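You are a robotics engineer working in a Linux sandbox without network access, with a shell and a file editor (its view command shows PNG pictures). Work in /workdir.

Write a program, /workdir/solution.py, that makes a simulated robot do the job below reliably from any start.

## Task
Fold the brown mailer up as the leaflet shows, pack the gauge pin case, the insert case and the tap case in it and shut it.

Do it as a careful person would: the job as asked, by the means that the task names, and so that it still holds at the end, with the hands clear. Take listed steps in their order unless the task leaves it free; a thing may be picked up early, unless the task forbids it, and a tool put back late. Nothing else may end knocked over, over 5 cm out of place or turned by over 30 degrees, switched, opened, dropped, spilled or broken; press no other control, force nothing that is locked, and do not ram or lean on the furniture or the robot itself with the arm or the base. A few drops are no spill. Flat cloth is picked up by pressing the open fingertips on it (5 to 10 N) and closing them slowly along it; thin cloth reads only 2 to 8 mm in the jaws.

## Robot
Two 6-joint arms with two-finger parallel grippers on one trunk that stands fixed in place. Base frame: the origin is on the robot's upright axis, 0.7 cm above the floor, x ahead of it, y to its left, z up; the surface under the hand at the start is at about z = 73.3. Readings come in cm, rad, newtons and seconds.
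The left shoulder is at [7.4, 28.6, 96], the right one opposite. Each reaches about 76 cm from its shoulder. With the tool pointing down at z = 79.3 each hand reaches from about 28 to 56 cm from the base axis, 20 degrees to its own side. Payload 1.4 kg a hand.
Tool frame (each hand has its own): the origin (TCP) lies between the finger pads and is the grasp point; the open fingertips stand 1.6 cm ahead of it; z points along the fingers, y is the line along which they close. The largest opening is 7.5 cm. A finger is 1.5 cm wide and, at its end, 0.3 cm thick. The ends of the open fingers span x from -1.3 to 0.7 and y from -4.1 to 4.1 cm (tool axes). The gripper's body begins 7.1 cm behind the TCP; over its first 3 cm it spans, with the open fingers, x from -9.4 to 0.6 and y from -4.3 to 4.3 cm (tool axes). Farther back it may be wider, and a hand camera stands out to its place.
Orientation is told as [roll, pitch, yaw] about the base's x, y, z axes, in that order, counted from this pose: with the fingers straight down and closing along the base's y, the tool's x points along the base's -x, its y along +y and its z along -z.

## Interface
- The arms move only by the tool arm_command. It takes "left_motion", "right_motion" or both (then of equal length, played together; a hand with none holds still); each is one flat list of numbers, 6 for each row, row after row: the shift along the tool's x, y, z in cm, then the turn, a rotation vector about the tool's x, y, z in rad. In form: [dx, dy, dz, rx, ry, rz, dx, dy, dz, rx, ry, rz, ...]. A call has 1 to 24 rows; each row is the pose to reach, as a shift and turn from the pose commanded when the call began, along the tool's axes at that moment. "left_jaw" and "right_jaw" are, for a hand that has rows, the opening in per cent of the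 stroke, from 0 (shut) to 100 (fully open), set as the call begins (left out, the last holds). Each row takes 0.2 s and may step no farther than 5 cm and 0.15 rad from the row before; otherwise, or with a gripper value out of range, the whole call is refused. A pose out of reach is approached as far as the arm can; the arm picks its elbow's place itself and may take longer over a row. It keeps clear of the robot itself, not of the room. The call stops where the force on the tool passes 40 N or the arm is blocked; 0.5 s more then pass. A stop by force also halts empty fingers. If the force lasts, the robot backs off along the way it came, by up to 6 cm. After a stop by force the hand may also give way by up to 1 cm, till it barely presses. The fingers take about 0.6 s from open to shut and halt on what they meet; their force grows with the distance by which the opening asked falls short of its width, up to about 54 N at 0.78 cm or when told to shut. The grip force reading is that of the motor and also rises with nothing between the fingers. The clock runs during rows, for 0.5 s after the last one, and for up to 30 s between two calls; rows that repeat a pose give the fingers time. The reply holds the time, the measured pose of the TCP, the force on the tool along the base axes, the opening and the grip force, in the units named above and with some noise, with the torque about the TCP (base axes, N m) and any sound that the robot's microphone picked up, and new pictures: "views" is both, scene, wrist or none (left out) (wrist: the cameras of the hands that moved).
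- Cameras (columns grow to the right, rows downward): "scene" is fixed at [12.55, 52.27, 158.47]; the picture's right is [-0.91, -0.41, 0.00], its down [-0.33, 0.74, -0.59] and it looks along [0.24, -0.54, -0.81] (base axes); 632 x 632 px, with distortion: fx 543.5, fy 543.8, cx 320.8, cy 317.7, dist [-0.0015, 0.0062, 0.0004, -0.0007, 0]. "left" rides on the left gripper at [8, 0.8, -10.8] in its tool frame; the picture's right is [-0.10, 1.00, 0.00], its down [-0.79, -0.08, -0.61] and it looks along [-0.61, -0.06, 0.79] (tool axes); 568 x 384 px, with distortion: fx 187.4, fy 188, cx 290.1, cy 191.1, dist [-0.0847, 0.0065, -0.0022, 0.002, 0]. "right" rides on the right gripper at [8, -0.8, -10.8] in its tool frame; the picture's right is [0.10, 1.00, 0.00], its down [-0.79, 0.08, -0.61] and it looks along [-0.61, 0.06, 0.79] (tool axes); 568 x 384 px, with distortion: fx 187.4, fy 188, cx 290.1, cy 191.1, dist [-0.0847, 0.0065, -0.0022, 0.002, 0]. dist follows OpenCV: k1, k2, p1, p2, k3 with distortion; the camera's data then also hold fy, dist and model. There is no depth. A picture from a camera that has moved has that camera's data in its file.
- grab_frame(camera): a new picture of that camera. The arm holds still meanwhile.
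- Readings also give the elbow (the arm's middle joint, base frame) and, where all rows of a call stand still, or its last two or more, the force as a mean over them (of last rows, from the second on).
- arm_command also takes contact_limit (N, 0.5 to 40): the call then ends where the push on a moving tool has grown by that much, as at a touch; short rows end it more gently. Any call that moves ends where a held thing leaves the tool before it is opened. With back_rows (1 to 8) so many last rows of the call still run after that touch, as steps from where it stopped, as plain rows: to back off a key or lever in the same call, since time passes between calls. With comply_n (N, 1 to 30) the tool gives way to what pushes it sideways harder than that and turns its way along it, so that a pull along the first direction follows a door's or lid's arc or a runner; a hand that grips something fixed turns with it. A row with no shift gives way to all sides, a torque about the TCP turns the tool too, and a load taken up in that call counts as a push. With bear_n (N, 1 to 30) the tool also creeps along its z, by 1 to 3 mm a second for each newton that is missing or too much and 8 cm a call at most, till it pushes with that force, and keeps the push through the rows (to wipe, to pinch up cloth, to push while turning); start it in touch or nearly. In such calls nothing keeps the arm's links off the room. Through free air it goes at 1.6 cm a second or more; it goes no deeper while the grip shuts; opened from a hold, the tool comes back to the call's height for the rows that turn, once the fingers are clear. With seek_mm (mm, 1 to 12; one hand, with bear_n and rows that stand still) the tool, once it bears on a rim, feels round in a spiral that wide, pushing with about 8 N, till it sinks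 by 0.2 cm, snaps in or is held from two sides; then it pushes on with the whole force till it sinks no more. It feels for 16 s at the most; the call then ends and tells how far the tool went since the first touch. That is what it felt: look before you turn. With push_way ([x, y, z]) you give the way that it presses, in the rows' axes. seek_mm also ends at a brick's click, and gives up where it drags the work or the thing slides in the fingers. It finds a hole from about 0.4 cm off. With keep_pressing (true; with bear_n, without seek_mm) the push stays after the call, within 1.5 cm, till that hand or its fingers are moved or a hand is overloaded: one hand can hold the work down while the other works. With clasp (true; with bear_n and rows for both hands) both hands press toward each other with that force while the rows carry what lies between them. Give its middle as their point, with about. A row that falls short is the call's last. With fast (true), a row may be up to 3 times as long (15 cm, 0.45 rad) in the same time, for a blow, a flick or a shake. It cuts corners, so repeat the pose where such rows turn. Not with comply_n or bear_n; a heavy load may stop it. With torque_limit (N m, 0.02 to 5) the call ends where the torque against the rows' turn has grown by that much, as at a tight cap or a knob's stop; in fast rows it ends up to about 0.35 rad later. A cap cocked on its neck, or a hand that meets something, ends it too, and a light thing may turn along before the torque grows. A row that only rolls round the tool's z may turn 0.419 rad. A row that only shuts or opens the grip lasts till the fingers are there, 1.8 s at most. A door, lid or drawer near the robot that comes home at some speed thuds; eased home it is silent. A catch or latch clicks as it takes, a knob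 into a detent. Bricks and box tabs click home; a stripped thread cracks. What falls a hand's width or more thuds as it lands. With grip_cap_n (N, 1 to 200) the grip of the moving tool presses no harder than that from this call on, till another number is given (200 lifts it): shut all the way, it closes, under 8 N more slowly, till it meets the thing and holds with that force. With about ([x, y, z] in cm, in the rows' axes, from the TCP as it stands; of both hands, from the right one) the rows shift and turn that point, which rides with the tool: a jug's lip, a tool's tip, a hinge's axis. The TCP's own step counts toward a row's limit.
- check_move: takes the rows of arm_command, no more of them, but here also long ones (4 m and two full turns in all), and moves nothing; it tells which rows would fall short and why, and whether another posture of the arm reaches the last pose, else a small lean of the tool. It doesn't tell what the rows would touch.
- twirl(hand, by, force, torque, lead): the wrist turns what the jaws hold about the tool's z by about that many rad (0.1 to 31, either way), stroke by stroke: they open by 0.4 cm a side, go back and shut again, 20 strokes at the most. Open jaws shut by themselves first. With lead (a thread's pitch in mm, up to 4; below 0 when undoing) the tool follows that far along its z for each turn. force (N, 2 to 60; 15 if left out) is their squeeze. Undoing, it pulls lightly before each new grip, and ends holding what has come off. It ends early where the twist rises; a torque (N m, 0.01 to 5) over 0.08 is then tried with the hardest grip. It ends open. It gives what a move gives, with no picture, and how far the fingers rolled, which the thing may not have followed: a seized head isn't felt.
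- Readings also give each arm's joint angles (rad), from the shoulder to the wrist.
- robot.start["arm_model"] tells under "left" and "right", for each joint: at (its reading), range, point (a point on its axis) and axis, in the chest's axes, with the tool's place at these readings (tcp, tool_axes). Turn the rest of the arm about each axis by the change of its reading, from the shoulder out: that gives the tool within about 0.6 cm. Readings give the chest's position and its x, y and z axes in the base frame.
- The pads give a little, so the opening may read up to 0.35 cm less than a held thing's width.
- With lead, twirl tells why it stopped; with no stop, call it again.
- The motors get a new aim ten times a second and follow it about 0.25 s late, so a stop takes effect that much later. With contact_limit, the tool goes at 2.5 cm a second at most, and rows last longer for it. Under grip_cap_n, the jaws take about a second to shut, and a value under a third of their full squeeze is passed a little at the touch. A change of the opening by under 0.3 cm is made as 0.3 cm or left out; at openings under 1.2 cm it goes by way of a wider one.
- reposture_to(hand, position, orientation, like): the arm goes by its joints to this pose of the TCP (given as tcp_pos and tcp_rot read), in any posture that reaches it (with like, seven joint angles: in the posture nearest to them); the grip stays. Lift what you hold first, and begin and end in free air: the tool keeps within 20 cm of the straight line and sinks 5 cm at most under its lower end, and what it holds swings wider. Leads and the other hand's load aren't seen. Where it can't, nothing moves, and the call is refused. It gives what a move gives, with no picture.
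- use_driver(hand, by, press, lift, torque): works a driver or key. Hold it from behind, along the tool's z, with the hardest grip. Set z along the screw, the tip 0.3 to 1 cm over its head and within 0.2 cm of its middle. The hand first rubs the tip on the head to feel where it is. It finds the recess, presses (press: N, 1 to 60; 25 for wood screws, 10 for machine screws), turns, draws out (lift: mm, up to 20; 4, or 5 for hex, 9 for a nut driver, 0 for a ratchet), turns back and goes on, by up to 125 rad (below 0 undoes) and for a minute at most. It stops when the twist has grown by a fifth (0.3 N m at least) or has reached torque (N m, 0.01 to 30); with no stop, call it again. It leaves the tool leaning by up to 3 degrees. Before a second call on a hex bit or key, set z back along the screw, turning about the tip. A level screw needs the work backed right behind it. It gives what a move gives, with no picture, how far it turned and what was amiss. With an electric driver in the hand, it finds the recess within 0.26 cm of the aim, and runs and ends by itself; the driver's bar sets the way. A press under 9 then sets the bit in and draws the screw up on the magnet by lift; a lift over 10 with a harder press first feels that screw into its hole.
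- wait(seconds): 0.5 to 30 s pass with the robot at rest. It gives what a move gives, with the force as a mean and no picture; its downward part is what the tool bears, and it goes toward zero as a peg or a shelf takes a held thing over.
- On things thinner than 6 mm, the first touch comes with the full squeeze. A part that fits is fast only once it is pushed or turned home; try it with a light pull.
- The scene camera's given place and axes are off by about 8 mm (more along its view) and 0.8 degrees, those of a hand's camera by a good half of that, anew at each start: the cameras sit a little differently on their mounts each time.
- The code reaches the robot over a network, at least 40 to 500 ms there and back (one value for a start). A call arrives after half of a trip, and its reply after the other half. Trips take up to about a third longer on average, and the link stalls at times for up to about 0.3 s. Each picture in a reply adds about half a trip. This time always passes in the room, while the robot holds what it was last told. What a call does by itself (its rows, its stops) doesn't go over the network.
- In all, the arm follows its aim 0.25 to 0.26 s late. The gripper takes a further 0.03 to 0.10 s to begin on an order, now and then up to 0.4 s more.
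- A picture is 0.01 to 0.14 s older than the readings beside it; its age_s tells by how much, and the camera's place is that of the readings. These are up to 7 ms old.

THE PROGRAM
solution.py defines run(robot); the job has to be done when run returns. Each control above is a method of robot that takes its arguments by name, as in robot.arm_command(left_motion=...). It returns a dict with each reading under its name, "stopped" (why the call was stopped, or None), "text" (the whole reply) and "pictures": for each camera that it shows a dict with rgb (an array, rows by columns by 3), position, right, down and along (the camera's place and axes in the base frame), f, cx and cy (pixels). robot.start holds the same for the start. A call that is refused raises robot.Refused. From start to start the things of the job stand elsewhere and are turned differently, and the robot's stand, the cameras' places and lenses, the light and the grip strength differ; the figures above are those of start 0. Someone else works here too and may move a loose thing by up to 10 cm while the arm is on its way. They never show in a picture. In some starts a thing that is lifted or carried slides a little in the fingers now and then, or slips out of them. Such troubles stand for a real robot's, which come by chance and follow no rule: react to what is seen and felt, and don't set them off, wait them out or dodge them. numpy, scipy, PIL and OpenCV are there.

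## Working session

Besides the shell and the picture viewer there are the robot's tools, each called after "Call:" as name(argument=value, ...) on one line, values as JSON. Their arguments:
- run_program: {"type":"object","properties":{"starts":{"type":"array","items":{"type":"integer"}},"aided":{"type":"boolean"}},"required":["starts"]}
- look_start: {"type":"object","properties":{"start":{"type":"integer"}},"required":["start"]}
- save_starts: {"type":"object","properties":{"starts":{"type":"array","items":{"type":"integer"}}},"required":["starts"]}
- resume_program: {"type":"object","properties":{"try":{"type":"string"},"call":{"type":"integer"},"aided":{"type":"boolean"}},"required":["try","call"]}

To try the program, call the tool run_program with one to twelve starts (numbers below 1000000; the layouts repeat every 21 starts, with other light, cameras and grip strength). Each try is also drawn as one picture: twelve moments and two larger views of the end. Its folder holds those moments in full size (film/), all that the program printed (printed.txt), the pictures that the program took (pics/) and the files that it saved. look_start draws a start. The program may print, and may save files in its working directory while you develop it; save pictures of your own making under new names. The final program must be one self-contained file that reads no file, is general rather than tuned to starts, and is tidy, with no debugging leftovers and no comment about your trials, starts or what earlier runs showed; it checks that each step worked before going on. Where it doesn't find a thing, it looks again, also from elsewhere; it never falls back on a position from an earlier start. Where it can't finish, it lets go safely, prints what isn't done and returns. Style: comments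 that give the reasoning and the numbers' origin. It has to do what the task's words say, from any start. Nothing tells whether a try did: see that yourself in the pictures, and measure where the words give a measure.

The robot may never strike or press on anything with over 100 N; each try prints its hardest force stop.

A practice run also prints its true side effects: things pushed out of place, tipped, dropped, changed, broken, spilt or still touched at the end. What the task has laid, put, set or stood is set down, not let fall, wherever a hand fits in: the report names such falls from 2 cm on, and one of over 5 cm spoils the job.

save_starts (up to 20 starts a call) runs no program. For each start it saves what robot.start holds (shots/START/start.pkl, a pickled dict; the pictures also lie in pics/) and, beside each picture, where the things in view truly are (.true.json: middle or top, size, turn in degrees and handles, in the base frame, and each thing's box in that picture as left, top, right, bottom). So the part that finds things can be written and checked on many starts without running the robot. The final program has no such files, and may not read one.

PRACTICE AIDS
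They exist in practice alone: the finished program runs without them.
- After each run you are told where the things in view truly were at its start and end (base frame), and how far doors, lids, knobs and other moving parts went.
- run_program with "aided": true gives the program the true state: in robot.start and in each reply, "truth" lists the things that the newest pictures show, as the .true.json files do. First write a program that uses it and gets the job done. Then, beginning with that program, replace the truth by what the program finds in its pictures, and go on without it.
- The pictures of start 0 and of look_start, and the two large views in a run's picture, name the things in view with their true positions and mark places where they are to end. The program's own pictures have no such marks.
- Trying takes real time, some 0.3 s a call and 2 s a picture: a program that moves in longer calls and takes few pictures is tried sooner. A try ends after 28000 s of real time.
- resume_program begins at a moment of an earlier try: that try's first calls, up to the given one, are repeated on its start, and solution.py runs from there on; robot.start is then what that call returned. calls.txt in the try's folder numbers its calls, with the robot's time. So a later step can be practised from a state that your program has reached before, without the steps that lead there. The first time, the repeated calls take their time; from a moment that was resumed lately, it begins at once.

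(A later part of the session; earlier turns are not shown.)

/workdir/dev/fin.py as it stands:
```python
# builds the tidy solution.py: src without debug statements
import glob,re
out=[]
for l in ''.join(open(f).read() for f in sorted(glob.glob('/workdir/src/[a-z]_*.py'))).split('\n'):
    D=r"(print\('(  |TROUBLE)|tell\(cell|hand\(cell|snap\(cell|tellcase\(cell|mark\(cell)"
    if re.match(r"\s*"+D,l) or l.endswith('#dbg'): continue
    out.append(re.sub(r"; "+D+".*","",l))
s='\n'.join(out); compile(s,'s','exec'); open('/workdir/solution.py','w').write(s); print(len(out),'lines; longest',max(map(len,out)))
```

Call:
run_program(starts=[227,219,221,225,228,229,230,231,232,233], aided=true)

```text
start 227: the program ran to its end; ended at 1685 s after 942 calls; force stops 0; side effects: none; picture: runs/072_start227/film.png
truly, at the start (base frame, cm): brown mailer middle [38.8, 23.7, 73.4], turned -129.0 degrees; gauge pin case middle [40.0, -12.1, 74.1], turned -105.0 degrees; brown mailer inside top [39.1, 23.4, 73.5], turned -129.0 degrees; insert case middle [34.5, 47.2, 74.0], turned 14.0 degrees; tap case middle [31.8, -28.4, 74.0], turned -100.0 degrees; brown mailer front wall middle [32.4, 28.9, 73.4], turned to 0.0 degrees (shut 90.0, open 0.0); brown mailer right front ear middle [24.9, 19.7, 73.4], turned to -0.0 degrees (shut 90.0, open 0.0); brown mailer right outer wall middle [30.7, 13.8, 73.4], turned to -0.0 degrees (shut 90.0, open 0.0); brown mailer left front ear middle [40.0, 38.0, 73.4], turned to -0.0 degrees (shut 90.0, open 0.0); brown mailer right wall top middle [28.6, 11.3, 73.4], turned to 0.0 degrees (shut 90.0, open 0.0); brown mailer right inner wall middle [26.6, 8.9, 73.4], turned to 0.0 degrees (shut 90.0, open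 0.0); brown mailer left outer wall middle [46.8, 33.6, 73.4], turned to -0.0 degrees (shut 90.0, open 0.0); brown mailer back wall middle [45.2, 18.4, 73.4], turned to -0.0 degrees (shut 90.0, open 0.0); brown mailer right back ear middle [37.6, 9.3, 73.4], turned to 0.0 degrees (shut 90.0, open 0.0); brown mailer left wall top middle [48.9, 36.1, 73.4], turned to 0.0 degrees (shut 90.0, open 0.0); brown mailer left back ear middle [52.6, 27.7, 73.4], turned to 0.0 degrees (shut 90.0, open 0.0)
truly, at the end (base frame, cm): brown mailer right wall top middle [34.3, -14.8, 79.2], turned to 89.5 degrees (shut 90.0, open 0.0); brown mailer right lid wing middle [34.8, -14.2, 76.8], turned to 91.7 degrees (shut 90.0, open 0.0); brown mailer right outer wall middle [34.1, -15.1, 76.3], turned to 89.5 degrees (shut 90.0, open 0.0); brown mailer right inner wall middle [34.5, -14.5, 76.3], turned to 89.8 degrees (shut 90.0, open 0.0); brown mailer lid middle [39.9, -7.2, 79.0], turned to 91.5 degrees (shut 90.0, open 0.0); brown mailer back wall middle [44.2, -10.3, 76.3], turned to 91.0 degrees (shut 90.0, open 0.0); brown mailer front wall middle [35.5, -3.9, 76.3], turned to 89.4 degrees (shut 90.0, open 0.0); brown mailer left wall top middle [45.5, 0.5, 79.2], turned to 83.8 degrees (shut 90.0, open 0.0); brown mailer left inner wall middle [45.3, 0.2, 76.4], turned to 95.5 degrees (shut 90.0, open 0.0); brown mailer left outer wall middle [45.7, 0.8, 76.3], turned to 89.5 degrees (shut 90.0, open 0.0)
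truly, parts that move: brown mailer front wall turns from 90 (shut) to 0 (open) degrees: 0 at the start, 0 to 152.5 on the way, 89.4 at the end; brown mailer right front ear turns from 90 (shut) to 0 (open) degrees: -0 at the start, -45 to 157.6 on the way, 89.5 at the end; brown mailer right outer wall turns from 90 (shut) to 0 (open) degrees: -0 at the start, -0 to 90.5 on the way, 89.5 at the end; brown mailer left front ear turns from 90 (shut) to 0 (open) degrees: -0 at the start, -45 to 146.3 on the way, 89.5 at the end; brown mailer right wall top turns from 90 (shut) to 0 (open) degrees: 0 at the start, 0 to 99.3 on the way, 89.5 at the end; brown mailer right inner wall turns from 90 (shut) to 0 (open) degrees: 0 at the start, 0 to 90.2 on the way, 89.8 at the end; brown mailer left outer wall turns from 90 (shut) to 0 (open) degrees: -0 at the start, -0 to 90.4 on the way, 89.5 at the end; brown mailer back wall turns from 90 (shut) to 0 (open) degrees: -0 at the start, -0.2 to 148 on the way, 91 at the end

start 219: the program ran to its end; ended at 1618 s after 856 calls; force stops 0; side effects: none; picture: runs/072_start219/film.png
truly, at the start (base frame, cm): brown mailer middle [35.7, -3.8, 73.9], turned -139.0 degrees; gauge pin case middle [27.0, -37.4, 74.6], turned -74.0 degrees; brown mailer inside top [36.0, -4.1, 74.1], turned -139.0 degrees; insert case middle [43.9, 30.7, 74.6], turned -101.0 degrees; tap case middle [43.0, -36.8, 74.6], turned 102.0 degrees; brown mailer front wall middle [30.3, 2.5, 73.9], turned to 0.0 degrees (shut 90.0, open 0.0); brown mailer right front ear middle [21.4, -5.4, 73.9], turned to -0.0 degrees (shut 90.0, open 0.0); brown mailer left front ear middle [39.4, 10.1, 73.9], turned to -0.0 degrees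 (shut 90.0, open 0.0); brown mailer right back ear middle [32.1, -17.7, 73.9], turned to 0.0 degrees (shut 90.0, open 0.0); brown mailer right lid wing middle [38.3, -23.4, 73.9], turned to 0.0 degrees (shut 90.0, open 0.0); brown mailer right outer wall middle [26.0, -12.1, 73.9], turned to -0.0 degrees (shut 90.0, open 0.0); brown mailer left outer wall middle [45.4, 4.5, 73.9], turned to -0.0 degrees (shut 90.0, open 0.0); brown mailer right inner wall middle [21.2, -16.3, 73.9], turned to 0.0 degrees (shut 90.0, open 0.0); brown mailer right wall top middle [23.6, -14.2, 73.9], turned to 0.0 degrees (shut 90.0, open 0.0); brown mailer left wall top middle [47.8, 6.6, 73.9], turned to 0.0 degrees (shut 90.0, open 0.0); brown mailer back wall middle [41.1, -10.1, 73.9], turned to -0.0 degrees (shut 90.0, open 0.0)
truly, at the end (base frame, cm): brown mailer left wall top middle [32.5, 7.3, 79.7], turned to 87.9 degrees (shut 90.0, open 0.0); brown mailer right wall top middle [41.2, -9.6, 79.7], turned to 86.8 degrees (shut 90.0, open 0.0); brown mailer left lid wing middle [33.0, 6.5, 77.4], turned to 92.7 degrees (shut 90.0, open 0.0); brown mailer left outer wall middle [32.3, 7.6, 76.8], turned to 89.5 degrees (shut 90.0, open 0.0); brown mailer left inner wall middle [32.6, 7.0, 76.9], turned to 91.4 degrees (shut 90.0, open 0.0); brown mailer right lid wing middle [40.9, -8.8, 77.4], turned to 89.8 degrees (shut 90.0, open 0.0); brown mailer right outer wall middle [41.4, -9.9, 76.8], turned to 89.5 degrees (shut 90.0, open 0.0); brown mailer right inner wall middle [41.0, -9.3, 76.9], turned to 92.5 degrees (shut 90.0, open 0.0); brown mailer lid middle [36.9, -1.1, 79.5], turned to 91.4 degrees (shut 90.0, open 0.0); brown mailer front wall middle [32.0,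 -3.6, 76.8], turned to 89.3 degrees (shut 90.0, open 0.0); brown mailer back wall middle [41.6, 1.3, 76.8], turned to 91.2 degrees (shut 90.0, open 0.0); leaflet middle [75.6, -22.0, 87.0], turned -117.0 degrees
truly, parts that move: brown mailer front wall turns from 90 (shut) to 0 (open) degrees: 0 at the start, 0 to 153.2 on the way, 89.3 at the end; brown mailer right front ear turns from 90 (shut) to 0 (open) degrees: -0 at the start, -25.4 to 155 on the way, 89.5 at the end; brown mailer left front ear turns from 90 (shut) to 0 (open) degrees: -0 at the start, -47.7 to 154.1 on the way, 89.5 at the end; brown mailer right back ear turns from 90 (shut) to 0 (open) degrees: 0 at the start, -26.8 to 154.2 on the way, 89.5 at the end; brown mailer right lid wing turns from 90 (shut) to 0 (open) degrees: 0 at the start, -15.7 to 154.9 on the way, 89.8 at the end; brown mailer right outer wall turns from 90 (shut) to 0 (open) degrees: -0 at the start, -0 to 90.5 on the way, 89.5 at the end; brown mailer left outer wall turns from 90 (shut) to 0 (open) degrees: -0 at the start, -0 to 90.5 on the way, 89.5 at the end; brown mailer right inner wall turns from 90 (shut) to 0 (open) degrees: 0 at the start, 0 to 94.9 on the way, 92.5 at the end

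start 221: the program ran to its end; ended at 1728 s after 1011 calls; force stops 0; side effects: none; picture: runs/072_start221/film.png
truly, at the start (base frame, cm): brown mailer middle [47.9, 13.6, 75.1], turned 150.0 degrees; gauge pin case middle [54.0, -28.4, 75.8], turned -70.0 degrees; brown mailer inside top [47.7, 13.3, 75.2], turned 150.0 degrees; insert case middle [52.8, 32.0, 75.7], turned -22.0 degrees; tap case middle [68.4, -26.4, 75.7], turned -64.0 degrees; brown mailer right outer wall middle [36.9, 20.1, 75.1], turned to -0.0 degrees (shut 90.0, open 0.0); brown mailer right wall top middle [34.1, 21.7, 75.1], turned to 0.0 degrees (shut 90.0, open 0.0); brown mailer right back ear middle [33.6, 12.6, 75.1], turned to 0.0 degrees (shut 90.0, open 0.0); brown mailer right inner wall middle [31.4, 23.3, 75.1], turned to 0.0 degrees (shut 90.0, open 0.0); brown mailer right front ear middle [41.8, 26.7, 75.1], turned to -0.0 degrees (shut 90.0, open 0.0); brown mailer right lid wing middle [30.2, 4.9, 75.1], turned to 0.0 degrees (shut 90.0, open 0.0); brown mailer back wall middle [43.7, 6.5, 75.1], turned to -0.0 degrees (shut 90.0, open 0.0); brown mailer front wall middle [52.1, 20.8, 75.1], turned to 0.0 degrees (shut 90.0, open 0.0); brown mailer lid middle [39.6, -0.5, 75.1], turned to -0.0 degrees (shut 90.0, open 0.0); brown mailer tuck flap middle [35.7, -7.2, 75.1], turned to -0.0 degrees (shut 90.0, open 0.0); brown mailer left back ear middle [54.0, 0.6, 75.1], turned to 0.0 degrees (shut 90.0, open 0.0)
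truly, at the end (base frame, cm): brown mailer right wall top middle [40.4, -16.4, 80.9], turned to 86.7 degrees (shut 90.0, open 0.0); brown mailer right lid wing middle [41.2, -16.1, 78.5], turned to 89.5 degrees (shut 90.0, open 0.0); brown mailer right outer wall middle [40.1, -16.6, 78.0], turned to 89.5 degrees (shut 90.0, open 0.0); brown mailer lid middle [48.6, -11.6, 80.6], turned to 91.5 degrees (shut 90.0, open 0.0); brown mailer back wall middle [51.3, -16.1, 78.0], turned to 91.1 degrees (shut 90.0, open 0.0); brown mailer front wall middle [45.8, -6.9, 78.0], turned to 89.4 degrees (shut 90.0, open 0.0); brown mailer left wall top middle [56.7, -6.6, 80.9], turned to 84.5 degrees (shut 90.0, open 0.0); brown mailer left inner wall middle [56.4, -6.8, 78.1], turned to 94.8 degrees (shut 90.0, open 0.0); brown mailer left outer wall middle [57.0, -6.4, 78.0], turned to 89.5 degrees (shut 90.0, open 0.0)
truly, parts that move: brown mailer right outer wall turns from 90 (shut) to 0 (open) degrees: -0 at the start, -0 to 90.5 on the way, 89.5 at the end; brown mailer right wall top turns from 90 (shut) to 0 (open) degrees: 0 at the start, 0 to 99.1 on the way, 86.7 at the end; brown mailer right back ear turns from 90 (shut) to 0 (open) degrees: 0 at the start, -27 to 156.1 on the way, 89.5 at the end; brown mailer right inner wall turns from 90 (shut) to 0 (open) degrees: 0 at the start, 0 to 95.9 on the way, 92.6 at the end; brown mailer right front ear turns from 90 (shut) to 0 (open) degrees: -0 at the start, -53.7 to 148.5 on the way, 89.5 at the end; brown mailer right lid wing turns from 90 (shut) to 0 (open) degrees: 0 at the start, -18.6 to 156.3 on the way, 89.5 at the end; brown mailer back wall turns from 90 (shut) to 0 (open) degrees: -0 at the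 start, -0 to 147.9 on the way, 91.1 at the end; brown mailer front wall turns from 90 (shut) to 0 (open) degrees: 0 at the start, 0 to 154.9 on the way, 89.4 at the end

start 225: the program ran to its end; ended at 1494 s after 871 calls; force stops 0; side effects: none; picture: runs/072_start225/film.png
truly, at the start (base frame, cm): brown mailer middle [40.2, 11.9, 74.5], turned -53.0 degrees; gauge pin case middle [44.2, -20.1, 75.2], turned -37.0 degrees; brown mailer inside top [40.5, 12.1, 74.6], turned -53.0 degrees; insert case middle [47.8, 54.9, 75.1], turned 158.0 degrees; tap case middle [48.0, -11.5, 75.1], turned -2.0 degrees; brown mailer front wall middle [33.6, 6.9, 74.5], turned to 0.0 degrees (shut 90.0, open 0.0); brown mailer right front ear middle [40.8, -2.5, 74.5], turned to -0.0 degrees (shut 90.0, open 0.0); brown mailer left outer wall middle [32.6, 22.1, 74.5], turned to -0.0 degrees (shut 90.0, open 0.0); brown mailer left wall top middle [30.6, 24.6, 74.5], turned to 0.0 degrees (shut 90.0, open 0.0); brown mailer left inner wall middle [28.7, 27.2, 74.5], turned to 0.0 degrees (shut 90.0, open 0.0); brown mailer left back ear middle [39.6, 26.2, 74.5], turned to 0.0 degrees (shut 90.0, open 0.0); brown mailer left front ear middle [26.6, 16.4, 74.5], turned to -0.0 degrees (shut 90.0, open 0.0); brown mailer back wall middle [46.9, 16.9, 74.5], turned to -0.0 degrees (shut 90.0, open 0.0); brown mailer right outer wall middle [47.9, 1.7, 74.5], turned to -0.0 degrees (shut 90.0, open 0.0); brown mailer left lid wing middle [46.9, 30.4, 74.5], turned to 0.0 degrees (shut 90.0, open 0.0); brown mailer right wall top middle [49.8, -0.9, 74.5], turned to 0.0 degrees (shut 90.0, open 0.0)
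truly, at the end (base frame, cm): brown mailer right wall top middle [38.6, -17.7, 80.3], turned to 87.1 degrees (shut 90.0, open 0.0); brown mailer right lid wing middle [38.6, -16.8, 77.9], turned to 92.8 degrees (shut 90.0, open 0.0); brown mailer right outer wall middle [38.6, -18.0, 77.4], turned to 89.5 degrees (shut 90.0, open 0.0); brown mailer right inner wall middle [38.6, -17.3, 77.5], turned to 92.2 degrees (shut 90.0, open 0.0); brown mailer lid middle [37.8, -8.2, 80.0], turned to 91.5 degrees (shut 90.0, open 0.0); brown mailer front wall middle [32.3, -8.7, 77.4], turned to 89.4 degrees (shut 90.0, open 0.0); brown mailer left wall top middle [36.9, 1.3, 80.3], turned to 84.5 degrees (shut 90.0, open 0.0); brown mailer back wall middle [43.1, -7.7, 77.4], turned to 91.0 degrees (shut 90.0, open 0.0); brown mailer left outer wall middle [36.9, 1.6, 77.4], turned to 89.5 degrees (shut 90.0, open 0.0); brown mailer left inner wall middle [36.9, 0.9, 77.5], turned to 94.8 degrees (shut 90.0, open 0.0)
truly, parts that move: brown mailer front wall turns from 90 (shut) to 0 (open) degrees: 0 at the start, 0 to 150.9 on the way, 89.4 at the end; brown mailer right front ear turns from 90 (shut) to 0 (open) degrees: -0 at the start, -38.8 to 152 on the way, 89.5 at the end; brown mailer left outer wall turns from 90 (shut) to 0 (open) degrees: -0 at the start, -1.1 to 90.4 on the way, 89.5 at the end; brown mailer left wall top turns from 90 (shut) to 0 (open) degrees: 0 at the start, 0 to 99.1 on the way, 84.5 at the end; brown mailer left inner wall turns from 90 (shut) to 0 (open) degrees: 0 at the start, 0 to 97.9 on the way, 94.8 at the end; brown mailer left back ear turns from 90 (shut) to 0 (open) degrees: 0 at the start, -25.1 to 154.3 on the way, 89.5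 at the end; brown mailer left front ear turns from 90 (shut) to 0 (open) degrees: -0 at the start, -38.8 to 149.8 on the way, 89.5 at the end; brown mailer back wall turns from 90 (shut) to 0 (open) degrees: -0 at the start, -0.7 to 147.1 on the way, 91 at the end

start 228: the program ran to its end; ended at 1474 s after 831 calls; force stops 0; side effects: none; picture: runs/072_start228/film.png
truly, at the start (base frame, cm): brown mailer middle [46.1, -0.8, 73.9], turned 3.0 degrees; gauge pin case middle [49.5, -36.2, 74.6], turned 54.0 degrees; brown mailer inside top [46.1, -0.4, 74.0], turned 3.0 degrees; insert case middle [40.2, 46.9, 74.5], turned 26.0 degrees; tap case middle [44.0, -21.7, 74.5], turned -62.0 degrees; brown mailer left front ear middle [34.7, -9.6, 73.9], turned to -0.0 degrees (shut 90.0, open 0.0); brown mailer left wall top middle [30.1, -1.7, 73.9], turned to -0.0 degrees (shut 90.0, open 0.0); brown mailer left outer wall middle [33.3, -1.5, 73.9], turned to -0.0 degrees (shut 90.0, open 0.0); brown mailer left inner wall middle [26.9, -1.9, 73.9], turned to -0.0 degrees (shut 90.0, open 0.0); brown mailer left lid wing middle [34.3, 15.1, 73.9], turned to 0.0 degrees (shut 90.0, open 0.0); brown mailer left back ear middle [33.8, 6.7, 73.9], turned to 0.0 degrees (shut 90.0, open 0.0); brown mailer front wall middle [46.6, -9.0, 73.9], turned to 0.0 degrees (shut 90.0, open 0.0); brown mailer lid middle [45.1, 15.7, 73.9], turned to -0.0 degrees (shut 90.0, open 0.0); brown mailer back wall middle [45.6, 7.5, 73.9], turned to -0.0 degrees (shut 90.0, open 0.0); brown mailer tuck flap middle [44.7, 23.4, 73.9], turned to -0.0 degrees (shut 90.0, open 0.0); brown mailer right front ear middle [58.4, -8.2, 73.9], turned to -0.0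 degrees (shut 90.0, open 0.0)
truly, at the end (base frame, cm): brown mailer right wall top middle [33.2, -14.5, 79.7], turned to 89.7 degrees (shut 90.0, open 0.0); brown mailer right lid wing middle [33.8, -13.9, 77.3], turned to 92.6 degrees (shut 90.0, open 0.0); brown mailer right outer wall middle [33.0, -14.8, 76.8], turned to 89.5 degrees (shut 90.0, open 0.0); brown mailer right inner wall middle [33.4, -14.2, 76.8], turned to 89.6 degrees (shut 90.0, open 0.0); brown mailer lid middle [39.1, -7.1, 79.4], turned to 91.3 degrees (shut 90.0, open 0.0); brown mailer back wall middle [43.3, -10.3, 76.8], turned to 91.2 degrees (shut 90.0, open 0.0); brown mailer front wall middle [34.8, -3.7, 76.8], turned to 89.2 degrees (shut 90.0, open 0.0); brown mailer left wall top middle [45.0, 0.4, 79.7], turned to 88.9 degrees (shut 90.0, open 0.0); brown mailer left inner wall middle [44.7, 0.1, 76.8], turned to 90.4 degrees (shut 90.0, open 0.0); brown mailer left outer wall middle [45.2, 0.7, 76.8], turned to 89.5 degrees (shut 90.0, open 0.0)
truly, parts that move: brown mailer left front ear turns from 90 (shut) to 0 (open) degrees: -0 at the start, -46.5 to 151.9 on the way, 89.5 at the end; brown mailer left wall top turns from 90 (shut) to 0 (open) degrees: -0 at the start, -0.1 to 99.2 on the way, 88.9 at the end; brown mailer left outer wall turns from 90 (shut) to 0 (open) degrees: -0 at the start, -0 to 90.5 on the way, 89.5 at the end; brown mailer left inner wall turns from 90 (shut) to 0 (open) degrees: -0 at the start, -0 to 92.1 on the way, 90.4 at the end; brown mailer left lid wing turns from 90 (shut) to 0 (open) degrees: 0 at the start, -22 to 157.5 on the way, 91.5 at the end; brown mailer left back ear turns from 90 (shut) to 0 (open) degrees: 0 at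 the start, -27.1 to 152.6 on the way, 89.5 at the end; brown mailer front wall turns from 90 (shut) to 0 (open) degrees: 0 at the start, 0 to 152.9 on the way, 89.2 at the end; brown mailer lid turns from 90 (shut) to 0 (open) degrees: -0 at the start, -40.1 to 91.3 on the way, 91.3 at the end

start 229: the program ran to its end; ended at 1871 s after 1007 calls; force stops 0; side effects: none; picture: runs/072_start229/film.png
truly, at the start (base frame, cm): brown mailer middle [54.4, 13.4, 74.0], turned 79.0 degrees; gauge pin case middle [74.8, -13.5, 74.7], turned 152.0 degrees; brown mailer inside top [54.1, 13.5, 74.1], turned 79.0 degrees; insert case middle [68.8, 40.6, 74.6], turned -118.0 degrees; tap case middle [49.3, -22.0, 74.6], turned 66.0 degrees; brown mailer tuck flap middle [30.7, 18.1, 74.0], turned to -0.0 degrees (shut 90.0, open 0.0); brown mailer lid middle [38.3, 16.6, 74.0], turned to -0.0 degrees (shut 90.0, open 0.0); brown mailer right lid wing middle [40.3, 27.2, 74.0], turned to 0.0 degrees (shut 90.0, open 0.0); brown mailer back wall middle [46.3, 15.0, 74.0], turned to -0.0 degrees (shut 90.0, open 0.0); brown mailer left lid wing middle [36.2, 6.0, 74.0], turned to 0.0 degrees (shut 90.0, open 0.0); brown mailer right back ear middle [48.7, 26.6, 74.0], turned to 0.0 degrees (shut 90.0, open 0.0); brown mailer left back ear middle [44.1, 3.3, 74.0], turned to 0.0 degrees (shut 90.0, open 0.0); brown mailer right outer wall middle [56.9, 25.9, 74.0], turned to -0.0 degrees (shut 90.0, open 0.0); brown mailer right wall top middle [57.5, 29.1, 74.0], turned to 0.0 degrees (shut 90.0, open 0.0); brown mailer right inner wall middle [58.1, 32.2, 74.0], turned to 0.0 degrees (shut 90.0, open 0.0); brown mailer left outer wall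 middle [52.0, 0.9, 74.0], turned to -0.0 degrees (shut 90.0, open 0.0)
truly, at the end (base frame, cm): brown mailer right wall top middle [39.7, -12.5, 79.8], turned to 85.4 degrees (shut 90.0, open 0.0); brown mailer right lid wing middle [40.5, -12.1, 77.4], turned to 90.9 degrees (shut 90.0, open 0.0); brown mailer right outer wall middle [39.4, -12.6, 76.9], turned to 89.5 degrees (shut 90.0, open 0.0); brown mailer lid middle [48.0, -7.8, 79.6], turned to 91.5 degrees (shut 90.0, open 0.0); brown mailer back wall middle [50.7, -12.4, 76.9], turned to 91.1 degrees (shut 90.0, open 0.0); brown mailer front wall middle [45.3, -3.0, 76.9], turned to 89.4 degrees (shut 90.0, open 0.0); brown mailer left wall top middle [56.3, -3.0, 79.8], turned to 85.6 degrees (shut 90.0, open 0.0); brown mailer left lid wing middle [55.6, -3.5, 77.4], turned to 91.3 degrees (shut 90.0, open 0.0); brown mailer left inner wall middle [55.9, -3.2, 77.0], turned to 93.6 degrees (shut 90.0, open 0.0); brown mailer left outer wall middle [56.6, -2.8, 76.9], turned to 89.5 degrees (shut 90.0, open 0.0)
truly, parts that move: brown mailer tuck flap turns from 90 (shut) to 0 (open) degrees: -0 at the start, -15.2 to 118 on the way, 88.1 at the end; brown mailer lid turns from 90 (shut) to 0 (open) degrees: -0 at the start, -36.6 to 91.5 on the way, 91.5 at the end; brown mailer right lid wing turns from 90 (shut) to 0 (open) degrees: 0 at the start, -15.6 to 156.3 on the way, 90.9 at the end; brown mailer back wall turns from 90 (shut) to 0 (open) degrees: -0 at the start, -0 to 147.8 on the way, 91.1 at the end; brown mailer left lid wing turns from 90 (shut) to 0 (open) degrees: 0 at the start, -0.6 to 156 on the way, 91.3 at the end; brown mailer right back ear turns from 90 (shut) to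 0 (open) degrees: 0 at the start, -26.8 to 154.2 on the way, 89.5 at the end; brown mailer left back ear turns from 90 (shut) to 0 (open) degrees: 0 at the start, -27.8 to 151.1 on the way, 89.5 at the end; brown mailer right outer wall turns from 90 (shut) to 0 (open) degrees: -0 at the start, -0 to 90.4 on the way, 89.5 at the end

start 230: the program ran to its end; ended at 1455 s after 870 calls; force stops 0; side effects: none; picture: runs/072_start230/film.png
truly, at the start (base frame, cm): brown mailer middle [47.7, 3.8, 74.0], turned -89.0 degrees; gauge pin case middle [41.5, -27.0, 74.7], turned 24.0 degrees; brown mailer inside top [48.1, 3.8, 74.2], turned -89.0 degrees; insert case middle [68.5, 25.6, 74.7], turned 134.0 degrees; tap case middle [58.8, -16.6, 74.7], turned -140.0 degrees; brown mailer right front ear middle [39.8, -8.2, 74.0], turned to -0.0 degrees (shut 90.0, open 0.0); brown mailer right inner wall middle [48.1, -15.4, 74.0], turned to 0.0 degrees (shut 90.0, open 0.0); brown mailer right wall top middle [48.0, -12.2, 74.0], turned to 0.0 degrees (shut 90.0, open 0.0); brown mailer right outer wall middle [48.0, -8.9, 74.0], turned to -0.0 degrees (shut 90.0, open 0.0); brown mailer left front ear middle [39.2, 15.5, 74.0], turned to -0.0 degrees (shut 90.0, open 0.0); brown mailer right back ear middle [56.1, -7.9, 74.0], turned to 0.0 degrees (shut 90.0, open 0.0); brown mailer front wall middle [39.4, 3.6, 74.0], turned to 0.0 degrees (shut 90.0, open 0.0); brown mailer left outer wall middle [47.4, 16.6, 74.0], turned to -0.0 degrees (shut 90.0, open 0.0); brown mailer left wall top middle [47.3, 19.8, 74.0], turned to 0.0 degrees (shut 90.0, open 0.0); brown mailer left inner wall middle [47.2, 23.0, 74.0], turned to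 0.0 degrees (shut 90.0, open 0.0); brown mailer back wall middle [56.0, 4.0, 74.0], turned to -0.0 degrees (shut 90.0, open 0.0)
truly, at the end (base frame, cm): brown mailer right wall top middle [40.9, -21.7, 79.9], turned to 85.5 degrees (shut 90.0, open 0.0); brown mailer lid middle [41.6, -12.2, 79.6], turned to 91.3 degrees (shut 90.0, open 0.0); brown mailer right lid wing middle [41.1, -20.9, 77.5], turned to 90.8 degrees (shut 90.0, open 0.0); brown mailer right inner wall middle [41.0, -21.4, 77.1], turned to 93.8 degrees (shut 90.0, open 0.0); brown mailer right outer wall middle [40.9, -22.1, 77.0], turned to 89.5 degrees (shut 90.0, open 0.0); brown mailer front wall middle [36.1, -11.9, 76.9], turned to 89.2 degrees (shut 90.0, open 0.0); brown mailer back wall middle [46.9, -12.6, 77.0], turned to 91.2 degrees (shut 90.0, open 0.0); brown mailer left wall top middle [42.1, -2.7, 79.9], turned to 86.1 degrees (shut 90.0, open 0.0); brown mailer left lid wing middle [42.1, -3.6, 77.5], turned to 91.6 degrees (shut 90.0, open 0.0); brown mailer left inner wall middle [42.1, -3.1, 77.0], turned to 93.2 degrees (shut 90.0, open 0.0); brown mailer left outer wall middle [42.2, -2.4, 77.0], turned to 89.5 degrees (shut 90.0, open 0.0)
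truly, parts that move: brown mailer right front ear turns from 90 (shut) to 0 (open) degrees: -0 at the start, -40.3 to 154.5 on the way, 89.5 at the end; brown mailer right inner wall turns from 90 (shut) to 0 (open) degrees: 0 at the start, 0 to 96.4 on the way, 93.8 at the end; brown mailer right wall top turns from 90 (shut) to 0 (open) degrees: 0 at the start, -0.1 to 99.1 on the way, 85.5 at the end; brown mailer right outer wall turns from 90 (shut) to 0 (open) degrees: -0 at the start, -0 to 90.5 on the way, 89.5 at the end; brown mailer left front ear turns from 90 (shut) to 0 (open) degrees: -0 at the start, -40.3 to 151.1 on the way, 89.5 at the end; brown mailer right back ear turns from 90 (shut) to 0 (open) degrees: 0 at the start, -27.8 to 152.2 on the way, 89.5 at the end; brown mailer front wall turns from 90 (shut) to 0 (open) degrees: 0 at the start, 0 to 151.3 on the way, 89.2 at the end; brown mailer left outer wall turns from 90 (shut) to 0 (open) degrees: -0 at the start, -0 to 90.4 on the way, 89.5 at the end

start 231: the program ran to its end; ended at 1394 s after 838 calls; force stops 0; side effects: none; picture: runs/072_start231/film.png
truly, at the start (base frame, cm): brown mailer middle [37.2, -4.1, 74.1], turned -42.0 degrees; gauge pin case middle [28.9, -28.2, 74.8], turned 29.0 degrees; brown mailer inside top [37.4, -3.8, 74.3], turned -42.0 degrees; insert case middle [36.2, 35.1, 74.8], turned 78.0 degrees; tap case middle [51.4, -39.7, 74.8], turned 176.0 degrees; brown mailer left wall top middle [25.2, 6.5, 74.1], turned to 0.0 degrees (shut 90.0, open 0.0); brown mailer left outer wall middle [27.6, 4.3, 74.1], turned to -0.0 degrees (shut 90.0, open 0.0); brown mailer left inner wall middle [22.8, 8.6, 74.1], turned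 to 0.0 degrees (shut 90.0, open 0.0); brown mailer left back ear middle [33.7, 9.9, 74.1], turned to 0.0 degrees (shut 90.0, open 0.0); brown mailer left front ear middle [22.9, -2.4, 74.1], turned to -0.0 degrees (shut 90.0, open 0.0); brown mailer right front ear middle [40.6, -18.1, 74.1], turned to -0.0 degrees (shut 90.0, open 0.0); brown mailer front wall middle [31.7, -10.3, 74.1], turned to 0.0 degrees (shut 90.0, open 0.0); brown mailer left lid wing middle [40.0, 15.4, 74.1], turned to 0.0 degrees (shut 90.0, open 0.0); brown mailer back wall middle [42.7, 2.1, 74.1], turned to -0.0 degrees (shut 90.0, open 0.0); brown mailer right outer wall middle [46.7, -12.6, 74.1], turned to -0.0 degrees (shut 90.0, open 0.0); brown mailer right wall top middle [49.1, -14.7, 74.1], turned to 0.0 degrees (shut 90.0, open 0.0)
truly, at the end (base frame, cm): brown mailer right wall top middle [36.5, -16.1, 80.0], turned to 86.5 degrees (shut 90.0, open 0.0); brown mailer right lid wing middle [36.4, -15.1, 77.6], turned to 93.0 degrees (shut 90.0, open 0.0); brown mailer right outer wall middle [36.5, -16.4, 77.1], turned to 89.5 degrees (shut 90.0, open 0.0); brown mailer right inner wall middle [36.4, -15.7, 77.1], turned to 92.8 degrees (shut 90.0, open 0.0); brown mailer lid middle [35.2, -6.6, 79.7], turned to 91.3 degrees (shut 90.0, open 0.0); brown mailer back wall middle [40.5, -5.9, 77.1], turned to 91.2 degrees (shut 90.0, open 0.0); brown mailer front wall middle [29.8, -7.4, 77.0], turned to 89.2 degrees (shut 90.0, open 0.0); brown mailer tuck flap middle [30.1, -7.3, 76.9], turned to 88.2 degrees (shut 90.0, open 0.0); brown mailer left wall top middle [33.9, 2.8, 80.0], turned to 83.1 degrees (shut 90.0, open 0.0); brown mailer left outer wall middle [33.9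, 3.1, 77.1], turned to 89.6 degrees (shut 90.0, open 0.0); brown mailer left lid wing middle [34.1, 2.0, 77.6], turned to 90.2 degrees (shut 90.0, open 0.0); brown mailer left inner wall middle [34.0, 2.4, 77.2], turned to 96.1 degrees (shut 90.0, open 0.0)
truly, parts that move: brown mailer left wall top turns from 90 (shut) to 0 (open) degrees: 0 at the start, -0.1 to 98.9 on the way, 83.1 at the end; brown mailer left outer wall turns from 90 (shut) to 0 (open) degrees: -0 at the start, -0 to 90.5 on the way, 89.6 at the end; brown mailer left inner wall turns from 90 (shut) to 0 (open) degrees: 0 at the start, 0 to 103.6 on the way, 96.1 at the end; brown mailer left back ear turns from 90 (shut) to 0 (open) degrees: 0 at the start, -26.8 to 141.4 on the way, 89.5 at the end; brown mailer left front ear turns from 90 (shut) to 0 (open) degrees: -0 at the start, -43.2 to 152.7 on the way, 89.5 at the end; brown mailer right front ear turns from 90 (shut) to 0 (open) degrees: -0 at the start, -43.2 to 150 on the way, 89.5 at the end; brown mailer front wall turns from 90 (shut) to 0 (open) degrees: 0 at the start, 0 to 152 on the way, 89.2 at the end; brown mailer left lid wing turns from 90 (shut) to 0 (open) degrees: 0 at the start, -16.8 to 157.3 on the way, 90.2 at the end

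start 232: the program ran to its end; ended at 1514 s after 877 calls; force stops 0; side effects: none; picture: runs/072_start232/film.png
truly, at the start (base frame, cm): brown mailer middle [41.6, -2.5, 74.8], turned -35.0 degrees; gauge pin case middle [40.9, -23.6, 75.5], turned -95.0 degrees; brown mailer inside top [41.9, -2.2, 74.9], turned -35.0 degrees; insert case middle [30.0, 29.3, 75.4], turned -68.0 degrees; tap case middle [64.5, -28.1, 75.4], turned 48.0 degrees; brown mailer left back ear middle [36.7, 11.0, 74.8], turned to 0.0 degrees (shut 90.0, open 0.0); brown mailer left wall top middle [28.6, 6.8, 74.8], turned to 0.0 degrees (shut 90.0, open 0.0); brown mailer left inner wall middle [26.0, 8.6, 74.8], turned to 0.0 degrees (shut 90.0, open 0.0); brown mailer left outer wall middle [31.2, 4.9, 74.8], turned to -0.0 degrees (shut 90.0, open 0.0); brown mailer front wall middle [36.8, -9.2, 74.8], turned to 0.0 degrees (shut 90.0, open 0.0); brown mailer left lid wing middle [42.4, 17.2, 74.8], turned to 0.0 degrees (shut 90.0, open 0.0); brown mailer left front ear middle [27.2, -2.3, 74.8], turned to -0.0 degrees (shut 90.0, open 0.0); brown mailer back wall middle [46.4, 4.3, 74.8], turned to -0.0 degrees (shut 90.0, open 0.0); brown mailer right front ear middle [46.6, -16.0, 74.8], turned to -0.0 degrees (shut 90.0, open 0.0); brown mailer lid middle [51.1, 10.9, 74.8], turned to -0.0 degrees (shut 90.0, open 0.0); brown mailer right outer wall middle [52.0, -9.9, 74.8], turned to -0.0 degrees (shut 90.0, open 0.0)
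truly, at the end (base frame, cm): brown mailer right wall top middle [34.0, -20.3, 80.6], turned to 88.1 degrees (shut 90.0, open 0.0); brown mailer lid middle [39.0, -12.2, 80.3], turned to 91.4 degrees (shut 90.0, open 0.0); brown mailer right lid wing middle [34.6, -19.6, 78.2], turned to 91.5 degrees (shut 90.0, open 0.0); brown mailer right outer wall middle [33.9, -20.6, 77.7], turned to 89.5 degrees (shut 90.0, open 0.0); brown mailer back wall middle [43.6, -14.9, 77.7], turned to 91.1 degrees (shut 90.0, open 0.0); brown mailer front wall middle [34.4, -9.3, 77.6], turned to 89.3 degrees (shut 90.0, open 0.0); brown mailer left wall top middle [44.0, -4.0, 80.6], turned to 84.3 degrees (shut 90.0, open 0.0); brown mailer left inner wall middle [43.8, -4.3, 77.8], turned to 95.0 degrees (shut 90.0, open 0.0); brown mailer left outer wall middle [44.1, -3.7, 77.7], turned to 89.5 degrees (shut 90.0, open 0.0)
truly, parts that move: brown mailer left back ear turns from 90 (shut) to 0 (open) degrees: 0 at the start, -27.4 to 151.2 on the way, 89.5 at the end; brown mailer left wall top turns from 90 (shut) to 0 (open) degrees: 0 at the start, -0.3 to 99 on the way, 84.3 at the end; brown mailer left inner wall turns from 90 (shut) to 0 (open) degrees: 0 at the start, 0 to 99.3 on the way, 95 at the end; brown mailer left outer wall turns from 90 (shut) to 0 (open) degrees: -0 at the start, -0 to 90.4 on the way, 89.5 at the end; brown mailer front wall turns from 90 (shut) to 0 (open) degrees: 0 at the start, 0 to 151.7 on the way, 89.3 at the end; brown mailer left lid wing turns from 90 (shut) to 0 (open) degrees: 0 at the start, -16.8 to 155.7 on the way, 90.1 at the end; brown mailer left front ear turns from 90 (shut) to 0 (open) degrees: -0 at the start, -42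 to 155.1 on the way, 89.5 at the end; brown mailer back wall turns from 90 (shut) to 0 (open) degrees: -0 at the start, -0 to 147.9 on the way, 91.1 at the end

start 233: the program ran to its end; ended at 1376 s after 836 calls; force stops 0; side effects: none; picture: runs/072_start233/film.png
truly, at the start (base frame, cm): brown mailer middle [34.1, 5.8, 74.8], turned 147.0 degrees; gauge pin case middle [56.6, -18.3, 75.5], turned 173.0 degrees; brown mailer inside top [33.9, 5.4, 75.0], turned 147.0 degrees; insert case middle [35.9, 30.4, 75.5], turned -21.0 degrees; tap case middle [45.4, -25.8, 75.5], turned -148.0 degrees; brown mailer left lid wing middle [34.1, -14.0, 74.8], turned to 0.0 degrees (shut 90.0, open 0.0); brown mailer left back ear middle [39.5, -7.6, 74.8], turned to 0.0 degrees (shut 90.0, open 0.0); brown mailer lid middle [25.1, -8.0, 74.8], turned to -0.0 degrees (shut 90.0, open 0.0); brown mailer right outer wall middle [23.4, 12.8, 74.8], turned to -0.0 degrees (shut 90.0, open 0.0); brown mailer front wall middle [38.6, 12.7, 74.8], turned to 0.0 degrees (shut 90.0, open 0.0); brown mailer right front ear middle [28.7, 19.1, 74.8], turned to -0.0 degrees (shut 90.0, open 0.0); brown mailer tuck flap middle [20.8, -14.5, 74.8], turned to -0.0 degrees (shut 90.0, open 0.0); brown mailer right wall top middle [20.7, 14.5, 74.8], turned to -0.0 degrees (shut 90.0, open 0.0); brown mailer right back ear middle [19.7, 5.4, 74.8], turned to 0.0 degrees (shut 90.0, open 0.0); brown mailer back wall middle [29.5, -1.2, 74.8], turned to -0.0 degrees (shut 90.0, open 0.0); brown mailer right inner wall middle [18.1, 16.3, 74.8], turned to 0.0 degrees (shut 90.0, open 0.0)
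truly, at the end (base frame, cm): brown mailer middle [33.4, -0.1, 74.8], turned -74.0 degrees; brown mailer right wall top middle [36.1, -9.3, 80.7], turned to 82.2 degrees (shut 90.0, open 0.0); brown mailer left wall top middle [30.7, 9.0, 80.6], turned to 86.9 degrees (shut 90.0, open 0.0); brown mailer right outer wall middle [36.2, -9.6, 77.7], turned to 89.6 degrees (shut 90.0, open 0.0); brown mailer right lid wing middle [35.9, -8.4, 78.3], turned to 91.8 degrees (shut 90.0, open 0.0); brown mailer left lid wing middle [31.0, 8.2, 78.3], turned to 92.0 degrees (shut 90.0, open 0.0); brown mailer left outer wall middle [30.6, 9.3, 77.7], turned to 89.5 degrees (shut 90.0, open 0.0); brown mailer left inner wall middle [30.8, 8.6, 77.8], turned to 92.3 degrees (shut 90.0, open 0.0); brown mailer lid middle [33.4, -0.1, 80.4], turned to 91.3 degrees (shut 90.0, open 0.0); brown mailer back wall middle [38.5, 1.4, 77.7], turned to 91.2 degrees (shut 90.0, open 0.0); brown mailer front wall middle [28.2, -1.7, 77.7], turned to 89.2 degrees (shut 90.0, open 0.0)
truly, parts that move: brown mailer left lid wing turns from 90 (shut) to 0 (open) degrees: 0 at the start, 0 to 157.4 on the way, 92 at the end; brown mailer left back ear turns from 90 (shut) to 0 (open) degrees: 0 at the start, -27.8 to 151.7 on the way, 89.5 at the end; brown mailer lid turns from 90 (shut) to 0 (open) degrees: -0 at the start, -39.2 to 91.3 on the way, 91.3 at the end; brown mailer right outer wall turns from 90 (shut) to 0 (open) degrees: -0 at the start, -0 to 90.5 on the way, 89.6 at the end; brown mailer front wall turns from 90 (shut) to 0 (open) degrees: 0 at the start, 0 to 152.5 on the way, 89.2 at the end; brown mailer right front ear turns from 90 (shut) to 0 (open) degrees: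 -0 at the start, -45.1 to 151.5 on the way, 89.5 at the end; brown mailer tuck flap turns from 90 (shut) to 0 (open) degrees: -0 at the start, -14.9 to 122.6 on the way, 88.3 at the end; brown mailer right wall top turns from 90 (shut) to 0 (open) degrees: -0 at the start, -0.1 to 99.2 on the way, 82.2 at the end
```

```bash
cd /workdir; cp -r src bak/src072; cd dev; python3 fin.py; cat b.sh; sh b.sh 72 2>&1 | cut -c1-200 | head -90
```

```text
2601 lines; longest 137
# b.sh run : only what is out of the ordinary
for d in ../runs/$(printf %03d $1)_start${2:-*}; do printf "## ${d#../runs/} "; awk '/^== MARK/{w=$4;for(i=5;i<=NF-4;i++)w=w" "$i; gsub(/fold the |lock the |the | case| pin/,"",w); if(w==p||seen[w]++)printf "AGAIN %s:%s | ",$3,w; p=w; k=$3; next} /^  (drag|carry|fetch|shove|nudge|pick)/{n[$1]++;next} /^  !!/{if($0!~/click, click$/)printf "\n%s",substr($0,1,90);next} /^TROUBLE/{sub(/TROUBLE [0-9]+ ..carry_out., /,"");gsub(/\x27/,"");printf " <%s ",$0;next} /^DONE/{printf " DONE ";next} /^[A-Za-z]/{printf "\n  (%s) %s",k,substr($0,1,150)} /^  File/{print} END{for(i in n)printf " %s %s",i,n[i]; print ""}' $d/out.txt; done
## 072_start219  DONE  carry 7 drag 1 pick 5
## 072_start221 AGAIN 297:left front ear | 
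  !! 540 stopped in row 4 (left hand): the held thing left the tool; the commanded pose is
  !! 589 stopped in row 4 (right hand): the held thing left the tool; the commanded pose i
  !! 676 stopped in row 1 (left hand): the held thing left the tool; the commanded pose is
  (643) pack the insert case: the right hand was stopped on its way <pack, put_in, stand_by, travel] 
  !! 780 None right hand out of reach, approached as far as the arm can: row 1 (row 1: the DONE  carry 9 pick 6 shove 1 fetch 1
## 072_start225 AGAIN 102:pry front wall up |  DONE  carry 7 drag 1 pick 5
## 072_start227 AGAIN 87:pry front wall up | 
  !! 466 None right hand out of reach, approached as far as the arm can: row 1 (row 1: the DONE  carry 8 drag 1 pick 5
## 072_start228  DONE  carry 7 drag 2 pick 4
## 072_start229 
  !! 33 stopped in row 6 (right hand): the held thing left the tool; the commanded pose is
  (21) pry the front wall up: the right hand was stopped on its way <pry, arrange, drag, make_room, put_aside, travel] AGAIN 284:left front ear | AGAIN 332:left front ear |  DONE  carry 9 drag 2 pick 
## 072_start230 
  (634) pack the tap case: the right hand has missed the tap case <pack, put_in, pick_up]  DONE  carry 6 drag 2 pick 7
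## 072_start231 
  (276) fold the right front ear: the right hand has missed the gauge pin case <fold_ear, arrange, make_room, pick_up]  DONE  carry 6 drag 2 pick 5
## 072_start232 AGAIN 69:pry front wall up | 
  (555) pack the insert case: the insert case has slipped out <pack, put_in]  DONE  carry 7 drag 1 pick 5
## 072_start233 AGAIN 73:pry front wall up | 
  !! 451 stopped in row 5 (left hand): the held thing left the tool; the commanded pose is
  !! 495 stopped in row 5 (right hand): the held thing left the tool; the commanded pose i DONE  carry 6 pick 5
```

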